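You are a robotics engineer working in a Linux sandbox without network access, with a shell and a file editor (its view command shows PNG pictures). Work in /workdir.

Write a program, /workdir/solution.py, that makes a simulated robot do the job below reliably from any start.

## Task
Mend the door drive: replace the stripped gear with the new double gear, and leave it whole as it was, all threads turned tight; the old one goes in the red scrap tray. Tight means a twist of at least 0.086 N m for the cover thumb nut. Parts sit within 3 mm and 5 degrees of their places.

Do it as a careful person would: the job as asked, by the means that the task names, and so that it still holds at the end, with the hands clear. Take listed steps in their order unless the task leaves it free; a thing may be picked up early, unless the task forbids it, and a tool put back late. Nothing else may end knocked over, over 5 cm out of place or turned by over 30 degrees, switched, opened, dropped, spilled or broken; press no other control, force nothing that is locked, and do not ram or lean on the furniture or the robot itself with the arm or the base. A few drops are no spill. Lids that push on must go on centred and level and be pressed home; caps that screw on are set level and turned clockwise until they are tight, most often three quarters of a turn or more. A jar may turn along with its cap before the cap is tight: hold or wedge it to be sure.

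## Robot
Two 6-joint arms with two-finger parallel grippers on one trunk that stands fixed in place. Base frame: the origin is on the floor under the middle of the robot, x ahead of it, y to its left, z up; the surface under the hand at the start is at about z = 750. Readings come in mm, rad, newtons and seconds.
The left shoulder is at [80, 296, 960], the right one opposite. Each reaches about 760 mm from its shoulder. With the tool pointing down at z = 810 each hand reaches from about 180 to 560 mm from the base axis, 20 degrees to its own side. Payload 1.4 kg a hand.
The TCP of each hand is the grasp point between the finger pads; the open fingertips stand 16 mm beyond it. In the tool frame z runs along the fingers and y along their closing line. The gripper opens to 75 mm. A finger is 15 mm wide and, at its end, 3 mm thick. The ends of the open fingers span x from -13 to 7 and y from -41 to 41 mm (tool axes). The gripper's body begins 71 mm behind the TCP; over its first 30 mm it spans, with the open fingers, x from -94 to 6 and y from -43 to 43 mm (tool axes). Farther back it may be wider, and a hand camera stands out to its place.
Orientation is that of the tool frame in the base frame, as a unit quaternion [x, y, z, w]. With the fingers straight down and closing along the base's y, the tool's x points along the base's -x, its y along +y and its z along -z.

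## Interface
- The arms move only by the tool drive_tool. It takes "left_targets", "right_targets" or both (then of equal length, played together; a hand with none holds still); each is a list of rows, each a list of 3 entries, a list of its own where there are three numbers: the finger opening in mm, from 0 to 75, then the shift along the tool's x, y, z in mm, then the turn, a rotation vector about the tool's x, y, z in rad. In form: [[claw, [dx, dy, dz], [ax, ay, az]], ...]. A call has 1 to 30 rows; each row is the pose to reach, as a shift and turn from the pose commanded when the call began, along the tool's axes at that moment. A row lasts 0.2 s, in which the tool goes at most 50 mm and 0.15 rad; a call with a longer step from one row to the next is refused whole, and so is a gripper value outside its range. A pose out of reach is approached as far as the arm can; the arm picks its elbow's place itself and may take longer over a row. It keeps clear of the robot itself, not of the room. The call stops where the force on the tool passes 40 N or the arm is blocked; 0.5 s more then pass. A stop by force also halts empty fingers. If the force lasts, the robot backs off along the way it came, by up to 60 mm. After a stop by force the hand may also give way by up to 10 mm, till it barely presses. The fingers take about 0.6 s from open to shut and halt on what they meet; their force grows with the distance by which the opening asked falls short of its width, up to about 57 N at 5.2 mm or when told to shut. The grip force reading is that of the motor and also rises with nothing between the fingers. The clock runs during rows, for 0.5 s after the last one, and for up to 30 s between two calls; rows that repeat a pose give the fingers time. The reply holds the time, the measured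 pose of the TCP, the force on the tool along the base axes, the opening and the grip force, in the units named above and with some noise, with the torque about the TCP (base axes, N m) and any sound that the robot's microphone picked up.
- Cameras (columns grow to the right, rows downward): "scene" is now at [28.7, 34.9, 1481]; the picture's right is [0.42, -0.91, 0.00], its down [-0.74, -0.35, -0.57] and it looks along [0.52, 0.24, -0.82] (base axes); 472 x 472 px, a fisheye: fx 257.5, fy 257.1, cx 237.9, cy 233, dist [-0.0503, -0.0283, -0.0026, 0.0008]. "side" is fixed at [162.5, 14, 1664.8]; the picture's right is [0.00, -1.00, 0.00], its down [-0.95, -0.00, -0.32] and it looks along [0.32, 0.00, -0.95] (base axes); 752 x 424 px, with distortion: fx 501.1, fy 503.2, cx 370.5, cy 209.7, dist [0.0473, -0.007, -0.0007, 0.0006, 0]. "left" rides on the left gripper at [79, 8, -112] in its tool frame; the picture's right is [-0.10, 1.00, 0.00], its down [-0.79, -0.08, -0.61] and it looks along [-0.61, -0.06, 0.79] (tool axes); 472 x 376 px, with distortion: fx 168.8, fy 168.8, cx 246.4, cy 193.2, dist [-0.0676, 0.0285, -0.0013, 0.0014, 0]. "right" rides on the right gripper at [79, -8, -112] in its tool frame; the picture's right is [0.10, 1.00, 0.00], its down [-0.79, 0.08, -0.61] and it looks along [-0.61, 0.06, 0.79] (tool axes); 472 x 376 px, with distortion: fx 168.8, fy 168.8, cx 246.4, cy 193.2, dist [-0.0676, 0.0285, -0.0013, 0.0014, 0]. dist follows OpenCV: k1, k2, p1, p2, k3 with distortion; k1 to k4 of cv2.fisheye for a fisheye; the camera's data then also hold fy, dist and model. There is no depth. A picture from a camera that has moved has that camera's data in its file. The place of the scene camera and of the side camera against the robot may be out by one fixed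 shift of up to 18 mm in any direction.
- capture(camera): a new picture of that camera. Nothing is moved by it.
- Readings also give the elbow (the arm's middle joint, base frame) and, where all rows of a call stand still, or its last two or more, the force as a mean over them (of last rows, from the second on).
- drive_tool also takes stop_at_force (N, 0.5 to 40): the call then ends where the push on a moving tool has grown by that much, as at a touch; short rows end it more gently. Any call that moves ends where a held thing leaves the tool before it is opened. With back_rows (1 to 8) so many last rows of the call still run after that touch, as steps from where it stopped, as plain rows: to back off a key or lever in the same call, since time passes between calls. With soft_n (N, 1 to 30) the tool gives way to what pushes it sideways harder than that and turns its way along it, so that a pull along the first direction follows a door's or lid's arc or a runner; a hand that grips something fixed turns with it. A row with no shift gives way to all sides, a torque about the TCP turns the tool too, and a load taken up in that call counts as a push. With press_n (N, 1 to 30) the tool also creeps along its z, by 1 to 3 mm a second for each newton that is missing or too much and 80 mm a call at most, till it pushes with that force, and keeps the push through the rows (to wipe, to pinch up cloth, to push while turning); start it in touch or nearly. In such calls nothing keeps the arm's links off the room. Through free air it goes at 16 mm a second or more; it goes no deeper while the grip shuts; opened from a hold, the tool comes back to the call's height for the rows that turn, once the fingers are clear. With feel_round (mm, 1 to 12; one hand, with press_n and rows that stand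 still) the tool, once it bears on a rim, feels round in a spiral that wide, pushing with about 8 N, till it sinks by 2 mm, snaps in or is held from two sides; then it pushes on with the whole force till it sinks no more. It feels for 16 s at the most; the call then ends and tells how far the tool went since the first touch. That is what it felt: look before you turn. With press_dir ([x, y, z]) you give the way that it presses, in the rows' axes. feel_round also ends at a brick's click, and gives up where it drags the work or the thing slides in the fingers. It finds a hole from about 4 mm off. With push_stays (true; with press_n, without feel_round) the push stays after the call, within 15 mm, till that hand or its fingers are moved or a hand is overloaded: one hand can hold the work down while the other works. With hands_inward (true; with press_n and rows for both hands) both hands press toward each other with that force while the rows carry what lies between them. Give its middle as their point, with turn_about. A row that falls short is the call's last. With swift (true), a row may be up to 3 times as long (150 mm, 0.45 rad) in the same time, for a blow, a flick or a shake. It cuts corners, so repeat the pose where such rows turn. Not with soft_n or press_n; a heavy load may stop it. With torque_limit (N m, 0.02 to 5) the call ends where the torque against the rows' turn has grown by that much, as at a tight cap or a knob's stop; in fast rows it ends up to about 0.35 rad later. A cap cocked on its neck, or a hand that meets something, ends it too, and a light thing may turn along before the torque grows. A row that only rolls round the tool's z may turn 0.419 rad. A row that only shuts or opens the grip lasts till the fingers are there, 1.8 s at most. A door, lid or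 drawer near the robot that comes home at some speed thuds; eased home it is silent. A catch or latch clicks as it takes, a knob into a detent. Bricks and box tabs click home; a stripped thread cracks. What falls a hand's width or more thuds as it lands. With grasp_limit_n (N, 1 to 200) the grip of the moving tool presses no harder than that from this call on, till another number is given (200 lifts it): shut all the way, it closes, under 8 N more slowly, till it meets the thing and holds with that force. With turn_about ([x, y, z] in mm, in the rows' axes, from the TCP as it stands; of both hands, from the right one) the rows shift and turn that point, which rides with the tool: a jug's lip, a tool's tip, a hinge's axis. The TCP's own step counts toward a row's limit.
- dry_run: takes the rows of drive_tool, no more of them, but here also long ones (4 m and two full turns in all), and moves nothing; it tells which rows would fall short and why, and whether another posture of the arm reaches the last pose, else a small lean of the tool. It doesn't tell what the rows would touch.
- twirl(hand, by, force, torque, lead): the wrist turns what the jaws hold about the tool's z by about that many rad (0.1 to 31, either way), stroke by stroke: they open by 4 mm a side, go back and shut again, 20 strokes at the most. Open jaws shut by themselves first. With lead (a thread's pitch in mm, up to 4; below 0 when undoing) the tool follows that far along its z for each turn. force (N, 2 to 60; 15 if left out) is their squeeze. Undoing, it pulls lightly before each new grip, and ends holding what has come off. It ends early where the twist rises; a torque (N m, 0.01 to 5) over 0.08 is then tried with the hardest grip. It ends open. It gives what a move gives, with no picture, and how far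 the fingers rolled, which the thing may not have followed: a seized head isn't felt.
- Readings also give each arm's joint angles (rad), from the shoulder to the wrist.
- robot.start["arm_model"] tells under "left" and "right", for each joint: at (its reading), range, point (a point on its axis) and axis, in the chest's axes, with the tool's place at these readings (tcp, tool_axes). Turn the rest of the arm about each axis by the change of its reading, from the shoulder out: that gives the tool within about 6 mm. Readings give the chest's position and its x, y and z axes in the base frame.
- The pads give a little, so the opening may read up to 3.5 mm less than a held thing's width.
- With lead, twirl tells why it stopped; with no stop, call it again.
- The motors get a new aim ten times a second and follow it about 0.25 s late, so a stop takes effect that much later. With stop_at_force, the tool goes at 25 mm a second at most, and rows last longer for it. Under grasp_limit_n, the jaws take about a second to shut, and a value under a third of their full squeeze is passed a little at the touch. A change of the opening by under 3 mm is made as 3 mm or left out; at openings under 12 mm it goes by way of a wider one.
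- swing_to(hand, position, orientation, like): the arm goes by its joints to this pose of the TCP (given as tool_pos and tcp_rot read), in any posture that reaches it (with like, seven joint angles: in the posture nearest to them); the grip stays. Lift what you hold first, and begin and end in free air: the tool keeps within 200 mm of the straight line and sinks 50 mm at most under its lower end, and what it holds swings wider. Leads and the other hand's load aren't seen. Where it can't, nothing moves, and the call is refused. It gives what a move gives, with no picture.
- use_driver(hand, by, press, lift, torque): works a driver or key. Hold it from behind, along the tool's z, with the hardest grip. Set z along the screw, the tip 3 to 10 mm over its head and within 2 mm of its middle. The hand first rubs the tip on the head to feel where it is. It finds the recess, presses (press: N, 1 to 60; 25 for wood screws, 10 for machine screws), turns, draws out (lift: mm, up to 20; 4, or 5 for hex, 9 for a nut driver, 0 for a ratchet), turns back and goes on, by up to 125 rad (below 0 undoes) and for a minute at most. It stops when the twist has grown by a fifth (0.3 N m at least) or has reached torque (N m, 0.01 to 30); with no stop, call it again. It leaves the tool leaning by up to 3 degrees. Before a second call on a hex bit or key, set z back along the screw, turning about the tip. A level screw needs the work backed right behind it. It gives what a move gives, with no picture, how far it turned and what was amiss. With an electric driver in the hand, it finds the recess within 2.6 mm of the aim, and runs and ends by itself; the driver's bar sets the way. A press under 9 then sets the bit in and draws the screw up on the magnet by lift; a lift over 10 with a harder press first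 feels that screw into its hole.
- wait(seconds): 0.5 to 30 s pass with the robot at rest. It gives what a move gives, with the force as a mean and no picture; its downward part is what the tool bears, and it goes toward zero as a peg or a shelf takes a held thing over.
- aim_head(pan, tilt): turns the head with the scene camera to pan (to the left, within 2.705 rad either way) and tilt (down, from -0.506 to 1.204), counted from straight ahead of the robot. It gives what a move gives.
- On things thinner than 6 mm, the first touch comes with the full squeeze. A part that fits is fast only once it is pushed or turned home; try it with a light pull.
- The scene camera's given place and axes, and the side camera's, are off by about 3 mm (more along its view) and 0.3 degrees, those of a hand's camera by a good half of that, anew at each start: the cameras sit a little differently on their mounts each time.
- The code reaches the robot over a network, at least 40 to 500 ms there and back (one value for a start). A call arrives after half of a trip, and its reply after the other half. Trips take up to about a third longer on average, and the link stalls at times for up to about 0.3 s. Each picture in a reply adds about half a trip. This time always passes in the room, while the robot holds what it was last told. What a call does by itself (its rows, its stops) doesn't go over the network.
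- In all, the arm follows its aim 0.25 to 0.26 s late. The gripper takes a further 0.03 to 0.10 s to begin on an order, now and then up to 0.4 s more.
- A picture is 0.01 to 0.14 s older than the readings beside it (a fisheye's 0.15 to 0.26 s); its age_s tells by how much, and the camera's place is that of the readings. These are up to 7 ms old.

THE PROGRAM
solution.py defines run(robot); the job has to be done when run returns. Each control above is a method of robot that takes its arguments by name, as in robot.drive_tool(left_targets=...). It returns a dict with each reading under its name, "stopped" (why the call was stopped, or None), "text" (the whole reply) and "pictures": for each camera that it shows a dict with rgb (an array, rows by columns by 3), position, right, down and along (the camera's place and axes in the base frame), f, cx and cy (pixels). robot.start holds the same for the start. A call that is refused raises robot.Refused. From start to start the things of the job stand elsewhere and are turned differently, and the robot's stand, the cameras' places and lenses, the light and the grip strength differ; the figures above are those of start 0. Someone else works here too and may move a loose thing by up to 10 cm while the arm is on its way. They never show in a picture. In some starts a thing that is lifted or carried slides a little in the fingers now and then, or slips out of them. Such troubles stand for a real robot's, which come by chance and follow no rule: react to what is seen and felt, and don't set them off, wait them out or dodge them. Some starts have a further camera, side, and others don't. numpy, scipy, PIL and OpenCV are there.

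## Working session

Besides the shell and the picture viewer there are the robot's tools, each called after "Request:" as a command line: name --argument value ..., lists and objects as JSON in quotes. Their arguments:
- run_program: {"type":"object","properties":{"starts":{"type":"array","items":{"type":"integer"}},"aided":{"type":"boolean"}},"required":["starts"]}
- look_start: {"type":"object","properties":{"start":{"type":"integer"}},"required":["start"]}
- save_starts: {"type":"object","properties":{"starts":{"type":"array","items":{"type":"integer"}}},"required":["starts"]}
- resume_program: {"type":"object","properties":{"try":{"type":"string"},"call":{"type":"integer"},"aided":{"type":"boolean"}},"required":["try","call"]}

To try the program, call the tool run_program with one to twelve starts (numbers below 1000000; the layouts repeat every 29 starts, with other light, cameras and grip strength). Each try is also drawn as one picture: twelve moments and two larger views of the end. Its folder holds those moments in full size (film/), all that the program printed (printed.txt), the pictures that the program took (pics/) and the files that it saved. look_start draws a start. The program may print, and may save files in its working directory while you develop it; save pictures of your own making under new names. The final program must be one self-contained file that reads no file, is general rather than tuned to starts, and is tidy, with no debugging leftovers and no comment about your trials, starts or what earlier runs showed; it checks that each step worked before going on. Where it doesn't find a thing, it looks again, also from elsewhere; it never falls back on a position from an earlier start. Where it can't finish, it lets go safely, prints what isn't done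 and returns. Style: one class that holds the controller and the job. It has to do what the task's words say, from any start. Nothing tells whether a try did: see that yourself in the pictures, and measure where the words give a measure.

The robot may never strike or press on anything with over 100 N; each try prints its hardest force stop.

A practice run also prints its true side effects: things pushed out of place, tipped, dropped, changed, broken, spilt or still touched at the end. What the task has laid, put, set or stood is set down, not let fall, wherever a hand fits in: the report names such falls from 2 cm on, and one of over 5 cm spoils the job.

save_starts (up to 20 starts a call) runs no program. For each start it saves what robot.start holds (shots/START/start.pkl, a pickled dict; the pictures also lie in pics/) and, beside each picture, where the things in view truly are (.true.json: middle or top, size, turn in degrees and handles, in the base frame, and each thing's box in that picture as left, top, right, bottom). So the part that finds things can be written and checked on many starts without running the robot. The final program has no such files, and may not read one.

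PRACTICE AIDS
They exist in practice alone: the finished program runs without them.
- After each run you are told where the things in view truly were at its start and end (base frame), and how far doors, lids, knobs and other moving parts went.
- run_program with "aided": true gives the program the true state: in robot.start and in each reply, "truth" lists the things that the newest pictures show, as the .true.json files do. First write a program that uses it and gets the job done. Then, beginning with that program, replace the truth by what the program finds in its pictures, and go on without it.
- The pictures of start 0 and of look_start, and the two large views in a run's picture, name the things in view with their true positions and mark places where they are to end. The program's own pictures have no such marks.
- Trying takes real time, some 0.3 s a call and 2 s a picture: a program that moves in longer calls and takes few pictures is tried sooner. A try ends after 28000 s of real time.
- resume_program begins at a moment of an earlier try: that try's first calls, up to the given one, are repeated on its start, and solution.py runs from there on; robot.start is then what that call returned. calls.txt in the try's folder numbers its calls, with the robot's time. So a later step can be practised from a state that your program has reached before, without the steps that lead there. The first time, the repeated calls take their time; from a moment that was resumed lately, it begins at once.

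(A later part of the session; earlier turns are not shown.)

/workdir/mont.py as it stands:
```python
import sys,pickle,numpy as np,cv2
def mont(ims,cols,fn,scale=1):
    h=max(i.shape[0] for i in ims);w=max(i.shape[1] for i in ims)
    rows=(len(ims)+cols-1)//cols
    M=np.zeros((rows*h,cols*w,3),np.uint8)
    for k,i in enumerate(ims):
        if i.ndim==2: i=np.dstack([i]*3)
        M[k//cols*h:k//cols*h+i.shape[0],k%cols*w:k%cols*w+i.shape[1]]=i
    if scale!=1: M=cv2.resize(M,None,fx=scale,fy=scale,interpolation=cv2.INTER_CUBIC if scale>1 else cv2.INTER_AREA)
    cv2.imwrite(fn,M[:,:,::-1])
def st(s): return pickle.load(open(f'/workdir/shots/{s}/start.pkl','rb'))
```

```bash
cd /workdir; sed -n 800,1194p dev/job.py
```

```text
        headings = [yaw_of(thing.R)]
        if thing.radius and not thing.mounted:
            wish = np.clip(yaw_of(self.drive.R), ahead - 1.4, ahead + 1.4) if arm is self.left else ahead
            headings = [wish] + sorted(ahead + np.arange(-1.2, 1.3, 0.3), key=lambda heading: abs(heading - wish))
        but = [thing] + ([other for other in self.known() if other.mounted] + [self.drive]) * thing.mounted
        for lean in LEANS[LEANS >= least_lean]:
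            for heading in headings:
                p, R = self.grip_pose(arm, thing, hand_axes(heading, lean))
                if (self.room(p, R, thing.claw, but=but + [self.board]) > 5
                        and reaches(arm, p, R) and reaches(arm, p + 30 * UP, R)):
                    return R
        return None

    def close_in(self, arm, thing, R):
        """Bring the open fingers round a thing in stages, with a look at each; False if it isn't there."""
        top = STUD_TOP if thing.mounted else 0
        first = max(top, np.concatenate(placed(thing))[:, 2].max()) + 22 - thing.p[2] - thing.grip
        arm.claw = thing.claw
        self.travel(arm, *self.grip_pose(arm, thing, R, first))
        for above in (11, 0, 0, 0):
            before, view = thing.p, self.look(arm)
            if above and not (view and (thing.mounted or self.spot(view, thing))):
                thing.p = thing.p if thing.mounted else None
                return False
            if np.linalg.norm(thing.p - before) > 20:
                return False
            if view and not above and not thing.mounted and not self.spot(view, thing, anywhere=False):
                self.rise(arm, first)
                return False
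            if not thing.radius:
                R = spin(wrap(yaw_of(thing.R) - heading_of(R), np.pi)) @ R
            p = self.grip_pose(arm, thing, R, above)[0]
            if not above and np.linalg.norm(p - self.pose(arm)[0]) < 2.8:
                break
            self.move(arm, p, R, 6.0)
        return True

    def grasp(self, arm, thing):
        """Shut the fingers on a thing and measure how they hold it; False if they don't."""
        self.squeeze(arm, thing.squeeze)
        if abs(arm.opening - thing.width) > 2.5:
            self.let_go(arm, thing.claw)
            return False
        view = self.look(arm, in_touch=True)
        p, R = self.pose(arm)
        if not thing.mounted:
            thing.p = thing.p - R[:, 1] * [1, 1, 0] * (R[:, 1] @ (thing.p + thing.grip * UP - p - R @ arm.grasp))
            thing.R = spin(heading_of(R))
            if view:
                self.spot(view, thing, anywhere=False)
        axes = spin(heading_of(R)) if thing.radius or thing.mounted else thing.R
        axes = turn(np.cross(UP, -R[2, 1] * R[:, 1])) @ axes
        arm.held, arm.hold, thing.mounted = thing, (R.T @ (thing.p - p), R.T @ axes), False
        return True

    def pick(self, arm, thing, least_lean=0.0):
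        for _ in range(5):
            if thing.p is None:
                self.search(arm, thing)
            R = self.choose_grip(arm, thing, least_lean)
            if R is None:
                raise Trouble(f"the {arm.name} hand can't get at the {thing.name}")
            if self.close_in(arm, thing, R):
                if self.grasp(arm, thing):
                    return
                self.rise(arm, 35)
        raise Trouble(f"the {thing.name} could not be gripped")

    def free_place(self, arm, wish, for_arm=None):
        """A clear place on the board near `wish`, and a turn, for the held thing; another arm may have to get it."""
        thing = arm.held
        self.take_stock()
        half = np.concatenate(thing.shape).max(0)
        footprint = lattice(np.linspace(-half[0], half[0], 7), np.linspace(-half[1], half[1], 4), [0])
        places = lattice(np.arange(half[0] - 280, 281 - half[0], 10), np.arange(half[1] - 106, 111 - half[1], 10), [0])
        for place in sorted(places, key=lambda place: np.linalg.norm(place[:2] - wish)):
            if min(gap(place + footprint, other) for other in self.known(thing, self.board)) < 32:
                continue
            if any(np.linalg.norm((place - a.points[0])[:2]) > 560 for a in (arm, for_arm or arm)):
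                continue
            ahead = radial(arm, place)
            yaw = np.clip(0, ahead - 1.4, ahead + 1.4) if thing.radius else 0
            p, R = self.carry_pose(arm, place, yaw)
            if self.room(p, R, thing.claw, but=[thing, self.board]) < 18 or not reaches(arm, p + 25 * UP, R):
                continue
            thing.p = place
            fits = reaches(arm, p, R) and (for_arm is None or self.choose_grip(for_arm, thing) is not None)
            self.carry_along()
            if fits:
                return place, yaw
        raise Trouble(f"there is no clear place for the {thing.name}")

    def set_down(self, arm, place, yaw, claw=None):
        """Lower the held thing until it stands, let go of it and rise."""
        thing = arm.held
        for above in (9, -3, -6, -10):
            if above > 0:
                self.look(arm)
            self.move(arm, *self.carry_pose(arm, place + above * UP, yaw), 5.0)
            self.look(arm, in_touch=above < 0)
            if thing.p[2] < place[2] + 1.2:
                break
        thing.p, thing.R = np.r_[thing.p[:2], place[2]], spin(yaw_of(thing.R))
        self.let_go(arm, claw or thing.claw)
        self.rise(arm, 32)

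    def lay_aside(self, arm, wish, for_arm=None):
        thing = arm.held
        place, yaw = self.free_place(arm, self.drive.p[:2] + wish, for_arm)
        self.travel(arm, *self.carry_pose(arm, place + 22 * UP, yaw))
        self.set_down(arm, place, yaw)
        view = self.look(arm)
        if not (view and self.spot(view, thing)):
            self.search(arm, thing)

    # ------------------------------------------------------------ the drive's parts

    def draw_off(self, arm):
        """Lift the held part straight up off its shaft."""
        thing = arm.held
        for _ in range(3):
            clear = np.r_[self.seat(thing)[:2], max(thing.perch, STUD_TOP * (not thing.radius)) + 12]
            self.move(arm, *self.carry_pose(arm, clear, yaw_of(thing.R)), 5.0)
            self.look(arm)
            if thing.p[2] > clear[2] - 8:
                return
        raise Trouble(f"the {thing.name} does not come off")

    def thread_on(self, arm, yaw):
        """Get the held part's bore over its shaft: set it on the tip, see where it landed, hop and try again."""
        thing = arm.held
        for above, go in ((22, self.travel), (8, self.move)):
            go(arm, *self.carry_pose(arm, np.r_[self.seat(thing)[:2], thing.perch + above], yaw))
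            self.look(arm)
        offsets = lattice(*[np.arange(-4, 4.01, 0.1)] * 2, [0]).reshape(81, 81, 3)[..., :2]
        away = np.linalg.norm(offsets, axis=-1)
        chance = np.exp(-0.5 * (away / 0.7) ** 2) + 0.1 * np.exp(-0.5 * (away / 1.7) ** 2)
        shaft = self.seat(thing)[:2]
        on_tip = solve(arm, *self.carry_pose(arm, np.r_[shaft, thing.perch], yaw), arm.q)[0]
        per_mm = np.linalg.inv(forward(arm, on_tip + bend(arm, on_tip))[2])[:, :3]
        down = -per_mm[:, 2]
        lead = JOINT_FRICTION * np.r_[1, np.sign(down[1:4]), 0, 0]
        trim = -1.2 * spin(radial(arm, thing.p))[:2, 0]
        for attempt in range(14):
            best = offsets[np.unravel_index(cv2.GaussianBlur(chance, (0, 0), 5).argmax(), chance.shape)]
            q = on_tip + per_mm[:, :2] @ (self.seat(thing)[:2] - shaft + best + trim)
            up, land = q - lead - 7 * down - [0.008, 0, 0, 0, 0, 0], q + lead + 5 * down
            half = np.r_[land[0], (up[1:] + land[1:]) / 2]
            self.send(arm, [half, up, up, half, land])
            self.look(arm, in_touch=True)
            if 0.8 < thing.perch - thing.p[2] < 2.5:
                self.send(arm, [land + 3 * down] * 2)
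                self.look(arm, in_touch=True)
            miss = thing.p - np.r_[self.seat(thing)[:2], thing.perch]
            if miss[2] < -2.5:
                arm.hold = arm.hold[0] - self.pose(arm)[1].T @ (miss * [1, 1, 0]), arm.hold[1]
                self.carry_along()
                return True
            chance *= 1 - 0.85 * np.exp(-(np.linalg.norm(offsets - miss[:2], axis=-1) / 0.7) ** 4)
            trim += (best - miss[:2]) * max(0.45, 1 / (1 + 0.5 * attempt))
        return False

    def work_home(self, arm, yaw, twists):
        """Lower the held part along its shaft and twist it to and fro until it drops onto its seat."""
        thing = arm.held
        if thing.p[2] > thing.seat[2] + 14:
            self.move(arm, *self.carry_pose(arm, self.seat(thing) + 11 * UP, yaw), 5.0)
            self.look(arm, in_touch=True)
        self.move(arm, *self.carry_pose(arm, self.seat(thing) - 4 * UP, yaw), 3.0)
        last = 0
        for twist in twists + [None]:
            self.look(arm, in_touch=True)
            if thing.p[2] < thing.seat[2] + 1.5:
                return True
            if twist is not None:
                yaws = yaw + np.linspace(last, twist, int(abs(twist - last) / 0.02) + 2)[1:]
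                self.follow(arm, self.path(arm, arm.q, [self.carry_pose(arm, self.seat(thing) - 4 * UP, y) for y in yaws]))
                last = twist
        return False

    def take_off(self, thing, wish, for_arm=None):
        self.pick(self.left, thing)
        self.draw_off(self.left)
        self.lay_aside(self.left, wish, for_arm)

    def put_on(self, thing, wish):
        """Fetch a part, thread it onto its shaft and work it home; the nut is left held on the thread's start."""
        arm = self.left
        twists = [0.06, 0.12, 0, -0.06, -0.12, 0.2, -0.2, 0.3, -0.3] if thing.radius else [0.02, -0.02, 0.04, -0.04, 0]
        for _ in range(5):
            try:
                self.pick(arm, thing)
                yaw = yaw_of(self.drive.R)
                if self.pose(arm)[1][2, 2] < -np.cos(LEANS[1] + 0.05) and self.thread_on(arm, yaw):
                    if thing is self.nut:
                        return
                    if self.work_home(arm, yaw, twists):
                        thing.mounted = True
                        self.let_go(arm, thing.claw)
                        self.rise(arm, STUD_TOP + 22 - thing.p[2] - thing.grip)
                        return
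                    self.draw_off(arm)
                self.lay_aside(arm, wish)
            except Dropped as trouble:
                print(trouble)
        raise Trouble(f"the {thing.name} could not be fitted")

    def stroke_range(self, arm):
        """The lean and the two headings between which the hand can go round the nut."""
        ahead = radial(arm, self.nut.p)
        for lean in LEANS:
            ends = []
            for way in (-1, 1):
                heading = ahead
                while abs(heading - ahead) < 1.85 and reaches(
                        arm, *self.grip_pose(arm, self.nut, hand_axes(heading + 0.1 * way, lean), 6)):
                    heading += 0.1 * way
                ends.append(heading)
            if ends[1] - ends[0] > 1.5:
                return lean, *ends
        raise Trouble("the hand can't go round the nut")

    def swing_back(self, arm, lean, start, end, stops=1):
        """With open fingers, go round the nut from one heading to another."""
        for a, b in zip(np.linspace(start, end, stops + 1), np.linspace(start, end, stops + 1)[1:]):
            headings = np.linspace(a, b, int(abs(b - a) / 0.14) + 2)[1:]
            self.follow(arm, self.path(arm, arm.q, [self.grip_pose(arm, self.nut, hand_axes(h, lean)) for h in headings]))
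            self.look(arm)

    def grip_nut(self, arm, lean, heading):
        for _ in range(3):
            for _ in range(2):
                p, R = self.grip_pose(arm, self.nut, hand_axes(heading, lean))
                if np.linalg.norm(p - self.pose(arm)[0]) > 2.8:
                    self.move(arm, p, R)
                    self.look(arm)
            if self.grasp(arm, self.nut):
                arm.grasp[1] += 0.5 * (arm.hold[0] + self.nut.grip * arm.hold[1][:, 2] - arm.grasp)[1]
                return
            self.look(arm)
        raise Trouble("the nut could not be gripped")

    def turn_nut(self, arm, start, end, push=0.0, step=0.14, **options):
        """Turn the held nut from one heading to another, following its thread; gives the heading reached."""
        nut, headings = self.nut, np.linspace(start, end, int(abs(end - start) / step) + 2)[1:]
        heights = nut.rise - push + THREAD_PITCH * (headings - start) / (2 * np.pi)
        poses = [self.carry_pose(arm, self.seat(nut) + z * UP, h) for z, h in zip(heights, headings)]
        if self.follow(arm, self.path(arm, arm.q, poses), **options):
            end = (start + end) / 2 + wrap(heading_of(self.pose(arm)[1]) - (start + end) / 2)
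        nut.rise = max(0.0, nut.rise + THREAD_PITCH * (end - start) / (2 * np.pi))
        return end

    def leave_nut(self, arm):
        self.nut.mounted = True
        self.let_go(arm, self.nut.claw)

    def unscrew_nut(self):
        arm, nut = self.left, self.nut
        if not (self.overlook(arm, self.drive.p - [60, 0, 0]) or self.overlook(arm, self.drive.p - [110, 40, 0])):
            raise Trouble("the hand camera doesn't find the drive")
        lean, first, last = self.stroke_range(arm)
        heading = np.clip(0, first, last)
        if not any(self.close_in(arm, nut, hand_axes(heading, lean)) for _ in range(2)):
            raise Trouble("the hand camera doesn't find the nut")
        self.swing_back(arm, lean, heading, last, 2)
        for _ in range(int(12 * 2 * np.pi / (last - first))):
            self.swing_back(arm, lean, last, first)
            self.grip_nut(arm, lean, first)
            self.turn_nut(arm, first, last)
            height = nut.p[2]
            self.rise(arm, 6)
            if nut.p[2] > height + 3:
                self.rise(arm, 8)
                if nut.p[2] > height + 9:
                    self.draw_off(arm)
                    return self.lay_aside(arm, NUT_PLACE)
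            self.leave_nut(arm)
        raise Trouble("the nut doesn't come off")

    def tighten(self, arm, heading, friction):
        """Turn on in small steps with the hardest grip; gives the twist that is left, and the heading reached."""
        twists = [0.0]
        for _ in range(4):
            heading = self.turn_nut(arm, heading, heading - 0.08, push=1, step=0.03, grasp_limit_n=57)
            readings = [arm.twist]
            for _ in range(3):
                self.take_readings(self.robot.wait(seconds=0.5))
                readings.append(arm.twist)
            twists.append(np.mean(readings) - friction)
            if min(twists[-2:]) > TWIST or twists[-1] > 1.5 * TWIST:
                return twists[-1], heading
        return min(twists[-2:]), heading

    def screw_nut_on(self):
        arm, nut = self.left, self.nut
        self.put_on(nut, NUT_PLACE)
        nut.rise = 4.5
        lean, last, first = self.stroke_range(arm)
        heading, last = self.turn_nut(arm, yaw_of(nut.R), first, push=2), last + 0.3
        nut.rise, turned, frictions = 4.5, 0.0, [0.06]
        for _ in range(int(14 * 2 * np.pi / (first - last))):
            before, heading = heading, self.turn_nut(arm, heading, last, push=3, torque_limit=TWIST)
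            if heading != last or arm.twist > np.median(frictions) + 0.07:
                twist, heading = self.tighten(arm, heading, np.median(frictions))
                if twist > TWIST:
                    break
            else:
                frictions.append(arm.twist)
            turned += before - heading
            self.leave_nut(arm)
            self.swing_back(arm, lean, heading, first)
            self.grip_nut(arm, lean, first)
            heading = first
        else:
            raise Trouble("the nut doesn't get tight")
        print(f"The nut took {(turned + before - heading) / (2 * np.pi):.1f} turns and a twist of {twist:.2f} N m.")
        self.leave_nut(arm)
        self.rise(arm, 35)

    def lay_in_tray(self, arm):
        """Set the held gear down in the tray, leaning it as far as the arm's reach asks."""
        tray, (point, axes) = self.tray, arm.hold
        for _ in range(3):
            ahead = radial(arm, tray.p)
            place = tray.p + spin(ahead) @ [-10, 0, 3]
            for lean in LEANS:
                R = hand_axes(ahead, lean)
                lowest = ((np.concatenate(arm.held.shape) @ axes.T + point) @ R[2]).min()
                arm.hold = R.T @ np.r_[(R @ point)[:2], lowest], R.T @ spin(ahead)
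                if reaches(arm, *self.carry_pose(arm, place + 36 * UP, ahead)):
                    break
            self.travel(arm, *self.carry_pose(arm, place + 36 * UP, ahead))
            view, before = self.look(arm), tray.p
            if not (view and self.spot(view, tray)):
                self.spot(self.head_view(), tray)
            if np.linalg.norm(tray.p - before) < 12:
                return self.set_down(arm, place + tray.p - before, ahead, 26)
        raise Trouble("the tray doesn't stay in its place")

    def scrap_old_gear(self):
        arm, gear, tray = self.right, self.old_gear, self.tray
        self.park(self.left)
        if not self.spot(self.head_view(), tray) and tray.p is None:
            self.search(arm, tray)
        for _ in range(4):
            try:
                if gear.p is not None:
                    self.overlook(arm, gear.p, 110)
                self.pick(arm, gear, LEANS[1])
                self.lay_in_tray(arm)
                return self.park(arm)
            except Dropped as trouble:
                print(trouble)
        raise Trouble("the old gear could not be put in the tray")

    # ------------------------------------------------------------ the job

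    def steps(self):
        return [
            ("find the drive", self.find_work),
            ("take off the nut", self.unscrew_nut),
            ("take off the cover", lambda: self.take_off(self.cover, COVER_PLACE)),
            ("take out the output gear", lambda: self.take_off(self.output_gear, GEAR_PLACE)),
            ("take out the stripped gear", lambda: self.take_off(self.old_gear, HAND_OVER_PLACE, self.right)),
            ("fit the new gear", lambda: self.put_on(self.new_gear, GEAR_PLACE)),
            ("fit the output gear", lambda: self.put_on(self.output_gear, GEAR_PLACE)),
            ("fit the cover", lambda: self.put_on(self.cover, COVER_PLACE)),
            ("screw the nut tight", self.screw_nut_on),
            ("put the stripped gear in the tray", self.scrap_old_gear),
        ]

    def give_up(self):
        """Set down what is held and take the hands clear."""
        for arm in (self.left, self.right):
            for action in (lambda: arm.held and self.lay_aside(arm, GEAR_PLACE), lambda: self.park(arm)):
                try:
                    action()
                except (Trouble, self.robot.Refused) as trouble:
                    print(trouble)

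    def run(self):
        steps = self.steps()
        for number, (name, step) in enumerate(steps):
            try:
                step()
            except (Trouble, self.robot.Refused) as trouble:
                print(f"Stopped: {trouble}.")
                self.give_up()
                print("Not done: " + "; ".join(name for name, _ in steps[number:]) + ".")
                return
            print(f"Done: {name}.")


def run(robot):
    Mender(robot).run()
```

```bash
cd /workdir; cat dev/rec.py; cat dev/off.py; cat dev/lg.sh; cat dev/t4.py
```

```text
"""dev wrapper: logs calls, truth and views"""
import sys,os,pickle,time,traceback,numpy as np
np.set_printoptions(precision=1,suppress=True,linewidth=220)
from job import *
import job
NAMES={'nut':('cover thumb nut',6.5),'cover':('drive cover',17),'output gear':('output gear',9),'old gear':('stripped gear',12.5),'new gear':('double gear',12.5),'drive':('door drive',38),'tray':('scrap tray',9)}
LOG=[None]
def log(*a):
    if LOG[0] is None: LOG[0]=open('log.txt','a')
    print(*a,file=LOG[0],flush=True)
class Rec:
    def __init__(s,robot,n=0): s._r=robot;s.start=robot.start;s.Refused=robot.Refused;s.n=n;s.truth={};s.fresh=set();s.t=0;s.last=robot.start;s.see(robot.start)
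    def see(s,r):
        if r.get('pictures'): s.fresh=set();s.pic=list(r['pictures'].values())[0]['rgb']
        for t in r.get('truth',[]) or []: s.truth[t['name']]=t;s.fresh.add(t['name'])
        s.t=r.get('time_s',s.t)
    def __getattr__(s,k):
        f=getattr(s._r,k)
        def g(**a):
            try: r=f(**a)
            except s.Refused as e: log('REFUSED',k,e);raise
            s.n+=1;s.see(r)
            if 'left_opening' in r: s.last=r
            if r.get('stopped'): log('   STOP',s.n,r['stopped'])
            for l in r['text'].split('\n'):
                if l.strip() and not l.startswith(('time_s','left_','right_','chest','head','taken','left joints','right joints')): log('   TEXT',s.n,l[:300])
            return r
        return g
class Dev(Mender):
    moves=[];depth=0
    def T(c,name):
        k,h=NAMES[name];t=c.robot.truth
        if k not in t or 'drive board' not in t: return np.full(3,np.nan),np.nan,np.nan
        b=t['drive board'];B=spin(np.radians(b['yaw']))
        return (np.array(t[k]['centre'])-b['centre'])@B-[0,0,h+4],wrap(t[k]['yaw']-b['yaw'],360),t[k]['tilt']
    def rel(c,name):
        t=c.things[name];p,y,tl=c.T(name)
        if t.p is None: return f'{name} unknown, true {p}'
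        return f"{name} est {t.p} {np.degrees(yaw_of(t.R)):.1f} true {p} {y:.0f} tilt {tl}{'' if NAMES[name][0] in c.robot.fresh else ' (old)'}"
    def keep(c,v,tag,arm=None):
        d={k:getattr(v,k) for k in('p','R','f','c','dist','fisheye','free')};d['rgb']=c.robot.pic;d['prior']=getattr(v,'prior',None)
        d['truth']={n:c.T(n) for n in NAMES};d['things']={k:(None if t.p is None else t.p.copy(),t.R.copy(),t.mounted) for k,t in c.things.items()}
        if arm: d.update(arm=arm.name,opening=arm.opening,held=arm.held and arm.held.name,eye=(arm.eye,arm.eye_axes),q=arm.q,bend=bend(arm,arm.q),hold=getattr(arm,'hold',None))
        os.makedirs('views',exist_ok=True);pickle.dump(d,open(f'views/{c.robot.n:04d}_{tag}.pkl','wb'))
    def snap(c,arm):
        v=c.v=super().snap(arm);v.prior=(v.p,v.R);return v
    def head_view(c):
        v=super().head_view();c.keep(v,'head');return v
    def look(c,arm,in_touch=False):
        a=c.pose(arm)[0];v=super().look(arm,in_touch);b,R=c.pose(arm);who=sys._getframe(1).f_code.co_name
        c.keep(c.v,who,arm);name=arm.held.name if arm.held else getattr(c,'target',None)
        log(c.robot.n,'%.0fs'%c.robot.t,who,'G',b+R@arm.grasp,'h %.2f'%heading_of(R),'surp',b-a,'sh %.2f %.2f'%(c.v.share,c.v.drive_share),'' if v else 'LOST','op',arm.opening,'|',c.rel(name) if name else '','| D',c.drive.p[:2],'%.1f'%np.degrees(yaw_of(c.drive.R)),c.T('drive')[0][:2],c.T('drive')[1])
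        return v
    def spot(c,view,thing,anywhere=True):
        r=super().spot(view,thing,anywhere);log('    spot',r,c.rel(thing.name));return r
    def send(c,arm,aims,**o):
        q0,a0=arm.q,arm.aim
        try: return super().send(arm,aims,**o)
        finally:
            r=c.robot.last;c.moves.append((c.robot.n,arm.name,sys._getframe(1).f_code.co_name,sys._getframe(2).f_code.co_name,q0,a0,np.array(aims),arm.q,r[arm.name+'_contact_force'],r[arm.name+'_ft_torque'],r[arm.name+'_finger_force'],arm.opening))
    def turn_nut(c,arm,a,b,*x,**k):
        r=super().turn_nut(arm,a,b,*x,**k);log('    turn %.2f>%.2f got %.2f tw %.3f lag'%(a,b,r,arm.twist),(arm.aim-arm.q)*1e3,'op',arm.opening,'rise %.1f'%c.nut.rise);return r
    def tighten(c,*a):
        r=super().tighten(*a);log('    tighten',a[1:],r);return r
    def pick(c,arm,thing,*a): c.target=thing.name;return super().pick(arm,thing,*a)
    def save(c,name):
        pickle.dump({k:v for k,v in c.__dict__.items() if k not in('robot','v')}|{'truth':c.robot.truth},open(f'state_{name}.pkl','wb'));pickle.dump(c.moves,open('moves.pkl','wb'));log('SAVED',name,'at call',c.robot.n)
    def steps(c):
        def w(i,n,f):
            def g():
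                log('=====',n)
                try: f()
                except Exception: log(traceback.format_exc());raise
                finally: c.save(str(i))
                log('   ',' | '.join(f'{k} {c.T(k)[0]} {c.T(k)[1]:.0f} {c.T(k)[2]}' for k in NAMES))
            return g
        return [(n,w(i,n,f)) for i,(n,f) in enumerate(super().steps())][getattr(c,'first',0):getattr(c,'upto',99)]
def restore(cls,robot,fn,n):
    c=cls.__new__(cls);d=pickle.load(open(fn,'rb'));robot=Rec(robot,n);robot.truth=d.pop('truth')|robot.truth;c.__dict__.update(d);c.robot=robot;c.take_readings(robot.start);return c
def start_no(): return int(os.getcwd().split('start')[-1])
"""offline helpers for saved views"""
import sys,glob,pickle;sys.path.insert(0,'/workdir/dev');sys.path.insert(0,'/workdir')
from job import *
from mont import mont
np.set_printoptions(precision=2,suppress=True,linewidth=220)
def vf(run,n): return glob.glob(f'/workdir/runs/{run}/views/{n:04d}_*')[0]
def load(fn):
    d=pickle.load(open(fn,'rb'))
    v=make_view(dict(rgb=d['rgb'],position=d['p'],right=d['R'][:,0],down=d['R'][:,1],along=d['R'][:,2],f=d['f'][0],fy=d['f'][1],cx=d['c'][0],cy=d['c'][1],dist=d['dist'],model='fisheye' if d['fisheye'] else 'radial'))
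    v.free=d['free'];v.d=d;v.T={}
    for n,(p,R,m) in d['things'].items():
        t=make_thing(n);t.p,t.R,t.mounted=p,R,m;v.T[n]=t
    v.known=[t for t in v.T.values() if t.p is not None]
    return v
def big(v,sc,gamma=1): return cv2.resize((255*(v.rgb.clip(0,255)/255)**gamma).astype(np.uint8),None,fx=sc,fy=sc,interpolation=cv2.INTER_CUBIC)
def dots(im,e,sc,col,r=20):
    for p in e: cv2.circle(im,tuple(np.round(((p+.5)*sc-.5)*16).astype(int).tolist()),r,col,-1,cv2.LINE_AA,4)
def label(im,t): im=np.ascontiguousarray(im);cv2.putText(im,t,(4,16),0,.5,(255,255,0),1,cv2.LINE_AA);return im
def overlay(v,sc=2,gamma=.8,extra=()):
    im=big(v,sc,gamma)
    marks=list(landmarks(v,v.known))+[(v.T[n],outline(v,v.T[n],[],1.5)) for n in extra]
    for t,edges in marks:
        if not len(edges): continue
        dots(im,project(v,edges[:,0]),sc,(255,0,0),14)
        pts,e,n=find_edges(v,edges,t.colour,3)
        if len(pts):
            r=((project(v,pts)-e)*n).sum(1)
            dots(im,e[np.abs(r)<.7],sc,(0,0,255),14);dots(im,e[np.abs(r)>=.7],sc,(255,255,0),14)
    return im
#!/bin/bash
# lg.sh run from-pattern [n]
sed -n "/$2/,\$p" /workdir/runs/$1/log.txt | grep -v '^SAVED' | sed -E 's/ +/ /g; s/\[ /[/g; s/ \]/]/g; s/ tilt 0//; s/ \| D .*//; s/ op / o/; s/ surp / s/; s/ sh / /; s/(new|old|output) gear est/\1/; s/ est//' | head -${3:-60} | cut -c1-${4:-170}
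from off import *
from t3 import refit
import os
from scipy.optimize import least_squares
from scipy.sparse import lil_matrix
def dot(v,P,r=5):
    u=project(v,P);g=cv2.GaussianBlur(v.rgb.mean(-1),(0,0),1.0);x,y=u.round().astype(int)
    w=g[y-r:y+r+1,x-r:x+r+1];d=(cv2.GaussianBlur(g,(0,0),3)-g)[y-r:y+r+1,x-r:x+r+1]
    j,i=np.unravel_index(d.argmax(),d.shape);c=np.array([x-r+i,y-r+j],float)
    for _ in range(4):
        o=np.stack(np.meshgrid(*[np.arange(-3,3.1,.5)]*2),-1);o=o[np.linalg.norm(o,axis=-1)<3.1]
        val=sample(v.rgb.mean(-1),(c+o)[None])[0];wt=np.maximum(0,(val.min()+np.percentile(val,85))/2-val);c=c+wt@o/wt.sum()
    return c
V=[]
for ri,run in enumerate(sorted(glob.glob('/workdir/runs/012_*'))):
    for fn in sorted(glob.glob(run+'/views/*')):
        if 'head' in fn: continue
        v=load(fn)
        if 'overlook' in fn: fit_view(v,v.known,3,3)
        else: v,sh=refit(fn)
        D=v.T['drive'];F=[]
        for t,edges in landmarks(v,v.known):
            pts,e,n=find_edges(v,edges,t.colour,2);r=((project(v,pts)-e)*n).sum(1);k=np.abs(r)<1.2
            F.append(((pts[k]-t.p)@t.R,e[k],n[k]))
        v.F=F;v.dot=dot(v,D.p+[0,0,80]);v.ri=ri;v.name=os.path.basename(run)[4:]+' '+os.path.basename(fn)[:4]
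        v.p0,v.R0=v.p-(D.p-[0,30,0])*[1,0,0],v.R;v.h=heading_of(v.R@v.d['eye'][1].T);V.append(v)
pickle.dump([dict(name=v.name,F=v.F,dot=v.dot,ri=v.ri,p0=v.p0,R0=v.R0,h=v.h,f=v.f,c=v.c,dist=v.dist,fisheye=False) for v in V],open('bund.pkl','wb'))
ims=[]
for v in V[::3]:
    x,y=v.dot.round().astype(int);im=big(v,8)[(y-14)*8:(y+14)*8,(x-14)*8:(x+14)*8].copy()
    dots(im,[v.dot-[x-14,y-14]],8,(0,255,0),30);dots(im,[project(v,v.T['drive'].p+[0,0,80])-[x-14,y-14]],8,(255,0,0),30);ims.append(label(im,v.name+' %.1f'%v.h))
mont(ims,7,'/workdir/v/a.png')
```

```bash
cd /workdir; dev/lg.sh 014_start26 '== take off the nut' 200 200 | tail -75
```

```text
===== take off the nut
6 12s overlook G [-77.2 35.6 136.5] h 0.13 s[-17. 6. 1.8] 0.93 0.96 o75.0 | nut [3.1 29. 67.] -0.0 true [0. 30. 66.5] 0
8 14s close_in G [3.1 23.7 102.9] h -0.00 s[0.8 -4.6 -1.6] 1.00 1.00 o37.9 | nut [3.1 29. 67.] -0.0 true [0. 30. 66.5] 0
10 16s close_in G [4.9 27.7 87.5] h -0.00 s[2.3 -0.7 0.1] 0.95 0.99 o37.9 | nut [3. 28.9 67.] -0.1 true [0. 30. 66.5] 0
12 18s close_in G [3.9 28.3 76.6] h -0.00 s[0.6 -0. -1.] 0.97 1.00 o37.9 | nut [3. 28.9 67.] -0.1 true [0. 30. 66.5] 0
14 21s swing_back G [7.7 25.1 78.9] h 1.44 s[4.8 -3.2 0.6] 0.94 1.00 o37.9 | nut [3. 29.1 67.] 0.1 true [0. 30. 66.5] 0
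16 24s swing_back G [3.6 32.4 76.] h 2.89 s[-0.3 4.1 -1.3] 0.87 0.96 o37.9 | nut [3. 29. 67.] 0.0 true [0. 30. 66.5] 0
18 30s swing_back G [3. 32. 76.7] h -0.51 s[0. 2.5 -0.3] 0.94 0.95 o37.9 | nut [3. 28.8 67.] -0.1 true [0. 30. 66.5] 0
20 32s grip_nut G [3.1 31. 76.4] h -0.51 s[-0.4 -0. -0.3] 0.92 0.92 o37.9 | nut [3. 28.6 67.] -0.1 true [0. 30. 66.5] 0
22 34s grasp G [3.5 29.4 76.4] h -0.51 s[-0.2 -0.3 -0.1] 0.91 0.95 o16.7 | nut [2.9 28.5 67.] -0.1 true [0. 30. 66.5] 0
 turn -0.51>2.89 got 2.89 tw -0.006 lag [3.1 18.2 -17.7 11.6 -2.4 9.3] o16.4 rise 0.4
27 48s swing_back G [3.5 28. 78.2] h -0.51 s[0.3 -0.4 0.5] 0.92 0.92 o38.5 | nut [2.9 28.4 67.4] -0.0 true [0. 30. 67.5] -162
29 51s grasp G [4.1 28.4 77.] h -0.52 s[0.1 0.2 -0.2] 0.90 0.93 o16.8 | nut [2.9 28.4 67.4] -0.0 true [0. 30. 67.5] -162
 turn -0.51>2.89 got 2.89 tw 0.008 lag [3.1 9.7 -2.3 2.4 -2.3 7.8] o16.7 rise 0.9
34 65s swing_back G [2.2 27.1 78.2] h -0.51 s[-0.1 -0.1 0.2] 0.94 0.97 o37.7 | nut [2.9 28.5 67.9] -0.0 true [0. 30. 67.5] 28
36 67s grasp G [3. 28.7 78.1] h -0.51 s[0.1 0.3 0.1] 0.90 0.94 o16.9 | nut [2.9 28.3 67.9] -0.1 true [0. 30. 67.5] 28
 turn -0.51>2.89 got 2.89 tw -0.008 lag [3.6 13.8 -9.5 8.3 -1.1 11.5] o16.9 rise 1.3
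41 82s swing_back G [1.9 27.2 78.] h -0.51 s[-0. -0.3 0.1] 0.94 0.97 o37.9 | nut [2.9 28.4 68.3] -0.2 true [0. 30. 68.5] -136
43 85s grasp G [3. 28.2 78.1] h -0.51 s[0.2 -0.5 -0.4] 0.91 0.95 o16.4 | nut [2.9 28.4 68.3] -0.1 true [0. 30. 68.5] -136
 turn -0.51>2.89 got 2.89 tw -0.037 lag [3.3 -1.2 18.8 -13.4 -1. 5.8] o16.4 rise 1.7
48 99s swing_back G [2.7 27.7 78.2] h -0.51 s[-0.5 0.4 0.7] 0.93 0.93 o38.4 | nut [2.8 28.4 68.7] -0.1 true [0. 30. 68.5] 59
50 102s grasp G [3.1 28.2 78.3] h -0.51 s[0.1 0. 0.] 0.92 0.97 o16.9 | nut [2.8 28.4 68.7] -0.1 true [0. 30. 68.5] 59
 turn -0.51>2.89 got 2.89 tw -0.057 lag [5.2 10.3 -5.3 3.4 4.7 11.2] o16.9 rise 2.2
55 116s swing_back G [3.7 28.2 78.6] h -0.51 s[0.1 -0.1 -0.2] 0.93 0.94 o37.9 | nut [2.8 28.3 69.2] -0.1 true [0. 30. 69.5] -108
57 119s grasp G [3.8 27.8 77.7] h -0.52 s[0.1 -0.1 -0.1] 0.92 0.97 o16.5 | nut [2.8 28.4 69.2] -0.0 true [0. 30. 69.5] -107
 turn -0.51>2.89 got 2.89 tw -0.046 lag [3.6 18.1 -18.1 13. 1.5 11.6] o16.4 rise 2.6
62 133s swing_back G [1.8 27.6 78.8] h -0.51 s[-0.5 -0.2 0.1] 0.95 0.98 o38.4 | nut [2.8 28.4 69.6] -0.1 true [0. 30. 69.5] 91
64 135s grasp G [3.4 28.1 76.9] h -0.51 s[0.2 0.8 -0.1] 0.91 0.95 o16.9 | nut [2.8 28.4 69.6] -0.1 true [0. 30. 69.5] 91
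 turn -0.51>2.89 got 2.89 tw 0.017 lag [3.7 14.6 -12.2 8.3 1.1 6.9] o16.7 rise 3.0
69 150s swing_back G [3.4 28.2 80.1] h -0.51 s[-0.1 -0.4 -0.] 0.93 0.93 o37.7 | nut [2.8 28.4 70.] -0.1 true [0. 30. 69.5] -78
71 152s grasp G [3.6 28. 77.5] h -0.52 s[0.2 0.4 0.] 0.90 0.94 o16.8 | nut [2.7 28.4 70.] -0.1 true [0. 30. 69.5] -78
 turn -0.51>2.89 got 2.89 tw -0.089 lag [3.6 21.7 -26.9 18.2 1.6 11.6] o16.7 rise 3.5
76 166s swing_back G [3.7 27.3 79.8] h -0.51 s[-0. -0.4 -0.1] 0.94 0.97 o37.7 | nut [2.7 28.5 70.5] -0.0 true [0. 30. 70.5] 120
78 169s grasp G [3.9 27.8 79.7] h -0.51 s[-0.2 -0.1 -0.3] 0.88 0.89 o16.5 | nut [2.7 28.4 70.5] -0.0 true [0. 30. 70.5] 119
 turn -0.51>2.89 got 2.89 tw -0.070 lag [4. 11.9 -5.3 6.3 0.3 14.6] o16.2 rise 3.9
83 183s swing_back G [3.1 28.5 81.6] h -0.51 s[0.2 0.2 0.5] 0.93 0.94 o38.4 | nut [2.7 28.4 70.9] -0.1 true [0. 30. 70.5] -50
85 186s grasp G [3.4 27.9 81.2] h -0.51 s[0.3 -0.4 0.] 0.92 0.97 o16.9 | nut [2.7 28.4 70.9] -0.1 true [0. 30. 70.5] -50
 turn -0.51>2.89 got 2.89 tw -0.064 lag [4.7 5.5 7.1 -1.7 3.8 8.1] o16.9 rise 4.3
90 200s swing_back G [3.6 27.8 80.4] h -0.51 s[-0.6 -0. -0.2] 0.93 0.93 o37.9 | nut [2.7 28.4 71.3] -0.1 true [0. 30. 71.5] 144
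92 202s grasp G [3.6 27.8 77.9] h -0.51 s[0.1 0.4 -0.4] 0.91 0.94 o16.5 | nut [2.6 28.4 71.3] -0.0 true [0. 30. 71.5] 145
 turn -0.51>2.89 got 2.89 tw -0.069 lag [3.3 9.4 -0. 2.2 1. 13.9] o16.4 rise 4.8
97 217s swing_back G [2.1 26.1 76.9] h -0.51 s[-0.7 -0.4 0.1] 0.95 0.99 o38.4 | nut [2.6 28.4 71.8] -0.0 true [0. 30. 71.5] -17
99 218s grip_nut G [2.8 27.4 79.7] h -0.51 s[2.1 -0.8 -0.1] 0.92 0.91 o38.4 | nut [2.6 28.4 71.8] 0.0 true [0. 30. 71.5] -17
101 221s grasp G [3.3 28. 76.8] h -0.51 s[-0.2 0.3 -0.] 0.91 0.95 o16.9 | nut [2.6 28.4 71.8] 0.0 true [0. 30. 71.5] -17
 turn -0.51>2.89 got 2.89 tw -0.068 lag [1.9 17.5 -17.9 16. -2.9 10.1] o16.9 rise 5.2
107 237s swing_back G [2.2 28.1 82.8] h -0.50 s[-1.3 0.1 -0.2] 0.92 0.92 o37.9 | nut [2.6 28.4 72.2] -0.0 true [-22. 19. 69.5] 109 tilt 90
110 241s grip_nut G [2.6 27.8 78.8] h -0.51 s[-0.1 0.2 0.2] 0.93 0.94 o38.1 | nut [2.6 28.3 72.2] -0.0 true [-23. 19. 69.5] 111 tilt 90
112 242s grip_nut G [2.8 26.7 77.7] h -0.51 s[-0. -0.3 -0.4] 0.92 0.93 o38.1 | nut [2.6 28.4 72.2] -0.0 true [-23. 19. 69.5] 111 tilt 90
114 243s grip_nut G [3.4 28.5 84.6] h -0.51 s[1. -0.3 0.7] 0.94 0.98 o38.1 | nut [2.5 28.5 72.2] -0.0 true [-23. 19. 69.5] 111 tilt 90
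117 248s grip_nut G [2.6 28.4 83.5] h -0.51 s[-0.2 0.2 -0.] 0.94 0.97 o38.1 | nut [2.5 28.4 72.2] -0.1 true [-23. 19. 69.5] 111 tilt 90
120 252s grip_nut G [2.6 28.4 83.4] h -0.51 s[0.1 -0. -0.] 0.94 0.95 o38.1 | nut [2.5 28.3 72.2] -0.1 true [-23. 19. 69.5] 111 tilt 90
Traceback (most recent call last):
 File "/workdir/dev/rec.py", line 72, in g
 try: f()
 ~^^
 File "/workdir/dev/job.py", line 1067, in unscrew_nut
 self.grip_nut(arm, lean, first)
 ~~~~~~~~~~~~~^^^^^^^^^^^^^^^^^^
 File "/workdir/dev/job.py", line 1040, in grip_nut
 raise Trouble("the nut could not be gripped")
job.Trouble: the nut could not be gripped
```

```bash
cd /workdir; dev/lg.sh 014_start18 '== take off the nut' 200 200 | grep -n "=====" ; dev/lg.sh 014_start18 '== take off the nut' 200 200 | sed -n '1,/take off the cover/p' | tail -40
```

```text
1:===== take off the nut
60:===== take off the cover
74:===== take out the output gear
88:===== take out the stripped gear
102:===== fit the new gear
166:===== fit the output gear
 turn -1.53>2.27 got 2.27 tw -0.042 lag [3.6 10.1 -2.9 6.1 -15.8 11.4] o16.8 rise 1.9
50 116s swing_back G [1.1 26.9 78.4] h -1.53 s[-0. 0.2 0.2] 0.77 0.62 o37.7 | nut [0.8 27.8 68.9] 0.1 true [-0.7 30.4 68.5] 140
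52 119s grasp G [0.8 26.6 78.3] h -1.53 s[-0.3 -0.5 -0.] 0.77 0.63 o16.8 | nut [0.6 27.8 68.9] 0.0 true [-0.7 30.4 68.5] 140
 turn -1.53>2.27 got 2.27 tw -0.019 lag [2.5 8.9 0.9 1.8 -14.9 7.2] o16.8 rise 2.4
57 136s swing_back G [2.6 27.3 78.8] h -1.53 s[1.4 0.3 -0.2] 0.79 0.69 o37.7 | nut [0.4 27.2 69.4] 0.0 true [-2.8 29.7 69.5] -6
59 138s grasp G [0.6 26.7 79.1] h -1.53 s[-0.5 -0.2 0.2] 0.75 0.65 o16.8 | nut [0.3 27.2 69.4] 0.1 true [-2.8 29.7 69.5] -6
 turn -1.53>2.27 got 2.27 tw -0.030 lag [4.9 13.8 -8.7 7.1 -10.7 10.] o16.5 rise 2.9
64 156s swing_back G [0.6 26.2 78.8] h -1.53 s[0.1 0.3 -0.2] 0.80 0.70 o38.3 | nut [0.1 27.2 69.9] 0.1 true [-2.8 29.7 69.5] -155
66 158s grasp G [0.1 26.3 78.5] h -1.53 s[-0.4 -0.3 -0.1] 0.81 0.73 o16.5 | nut [-0.1 27.1 69.9] 0.0 true [-2.8 29.7 69.5] -156
 turn -1.53>2.27 got 2.27 tw 0.011 lag [4.8 7.6 1.6 -1.3 -13.1 8.] o16.2 rise 3.4
71 175s swing_back G [0.6 26.4 80.] h -1.53 s[0. 0.2 0.4] 0.80 0.72 o38.3 | nut [-0.3 27. 70.4] 0.0 true [-2.8 29.7 70.5] 59
73 178s grasp G [-0.2 26.6 79.7] h -1.53 s[-0.3 0. -0.1] 0.80 0.70 o16.5 | nut [-0.4 27.1 70.4] -0.0 true [-2.8 29.7 70.5] 59
 turn -1.53>2.27 got 2.27 tw -0.039 lag [5.2 11.5 -4.7 7. -11.9 13.2] o16.5 rise 3.9
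78 195s swing_back G [-1.3 25.7 80.5] h -1.53 s[-0.2 0. 0.3] 0.81 0.74 o38.3 | nut [-0.5 27.1 70.9] 0.1 true [-2.8 29.7 70.5] -85
80 198s grasp G [-0.6 25.2 80.5] h -1.54 s[0.1 -0.8 0.] 0.77 0.63 o16.5 | nut [-0.6 27.2 70.9] 0.1 true [-2.8 29.7 70.5] -85
 turn -1.53>2.27 got 2.27 tw -0.092 lag [3.3 7.8 1.8 1.9 -12.8 10.9] o16.5 rise 4.4
85 215s swing_back G [-0.8 27.2 80.7] h -1.53 s[-0.3 0.8 -0.2] 0.77 0.66 o38.3 | nut [-0.8 27.1 71.4] 0.1 true [-2.8 29.7 71.5] 131
87 218s grasp G [-0.9 27.3 80.5] h -1.54 s[-0.4 -0.2 0.1] 0.78 0.65 o16.5 | nut [-0.9 27.1 71.4] 0.1 true [-2.8 29.7 71.5] 131
 turn -1.53>2.27 got 2.27 tw -0.058 lag [3.3 9.7 -1.8 2.7 -13.1 5.1] o16.2 rise 4.8
92 235s swing_back G [-0.1 26.3 80.9] h -1.53 s[0.5 0.6 -0.2] 0.77 0.65 o38.3 | nut [-1. 27. 71.8] -0.1 true [-2.8 29.7 71.5] -14
94 238s grasp G [-1. 25.8 80.2] h -1.54 s[-0.5 -0.6 0.2] 0.80 0.72 o16.5 | nut [-1.2 26.9 71.8] -0.2 true [-2.8 29.7 71.5] -14
 turn -1.53>2.27 got 2.27 tw -0.026 lag [5.9 7.4 1.7 0.1 -9. 3.5] o16.5 rise 5.3
100 256s swing_back G [0.3 26.4 81.5] h -1.53 s[0.5 0.5 0.2] 0.79 0.69 o38.3 | nut [-1.2 27.2 72.3] -0.2 true [-9.9 22.6 69.5] 124 tilt 90
102 260s grasp G [-7.4 24.5 81.5] h -1.53 s[-1.1 -0.3 -0.2] 0.78 0.63 o17.1 | nut [-1.3 27.1 72.3] -0.2 true [-7.1 21.2 69.5] 117 tilt 90
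 turn -1.53>2.27 got 2.27 tw -0.030 lag [-2.2 13.7 -8.3 7. -8.7 11.5] o12.8 rise 5.8
107 271s draw_off G [-1.8 26.7 94.6] h 2.26 s[-2.5 -5. -0.5] 0.78 0.87 o12.8 | nut [-2.8 23.1 85.4] 129.7 true [-4.9 40.3 82.5] -47 tilt 85
 spot True tray [208.4 67.8 -0.] 0.2 true [205.1 62.2 0.] 0
 spot True new [-214.6 -130.3 0.] -0.0 true [1.4 120.2 -0.5] -151
111 281s set_down G [-145.3 9.5 30.2] h -0.00 s[-5.4 -0.9 1.4] 0.82 0.67 o12.8 | nut [-147.7 12.9 21.2] -0.1 true [-133.6 7.8 17.5] -176 tilt 85
113 283s set_down G [-138.5 10.8 15.1] h 0.00 s[0.3 1.2 -0.7] 0.83 1.00 o12.8 | nut [-140.9 14.1 6.1] 0.1 true [-128. 9.2 2.5] -175 tilt 85
115 286s set_down G [-139.6 10.5 14.6] h 0.01 s[-1.4 -0.1 -0.1] 0.89 1.00 o12.5 | nut [-142. 13.8 5.6] 0.3 true [-127.3 9.9 2.5] -175 tilt 86
117 288s set_down G [-138. 9.8 14.7] h 0.01 s[1. -0. 0.2] 0.85 1.00 o12.5 | nut [-140.4 13.1 5.7] 0.3 true [-126.6 9.2 2.5] -176 tilt 86
119 290s set_down G [-138.5 10.4 14.5] h 0.00 s[-0.3 -0.6 -0.1] 0.83 1.00 o12.5 | nut [-140.8 13.6 5.5] 0.2 true [-126.6 9.2 2.5] -177 tilt 86
122 295s lay_aside G [-137. 3.9 43.3] h -0.00 s[2.1 -1.4 0.6] 0.88 0.80 o37.7 | nut [-140.8 13.6 0.] 0.2 true [-127.3 8.5 2.5] 173 tilt 90
 spot False nut [-140.8 13.6 0.] 0.2 true [-127.3 8.5 2.5] 173 tilt 90
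 spot False nut [-140.8 13.6 0.] 0.2 true [-127.3 8.5 2.5] 173 tilt 90
126 303s overlook G [-120.2 28.4 135.4] h 0.00 s[-2.8 -2.4 2.] 0.89 0.90 o37.7 | nut [-140.8 13.6 0.] 0.2 true [-127.3 8.5 2.5] 173 tilt 90
 spot True nut [-130.4 6.9 -0.] 0.2 true [-127.3 8.5 2.5] 173 tilt 90
 nut [-127.3 8.5 2.5] 173 90 | cover [-2.8 29.7 33.] 0 0 | output gear [nan nan nan] nan nan | old gear [nan nan nan] nan nan | new gear [1.4 120.2 -0.5] -151 0 | drive [-2.8 29.7 0.] 0 0 | tray [205.
===== take off the cover
```

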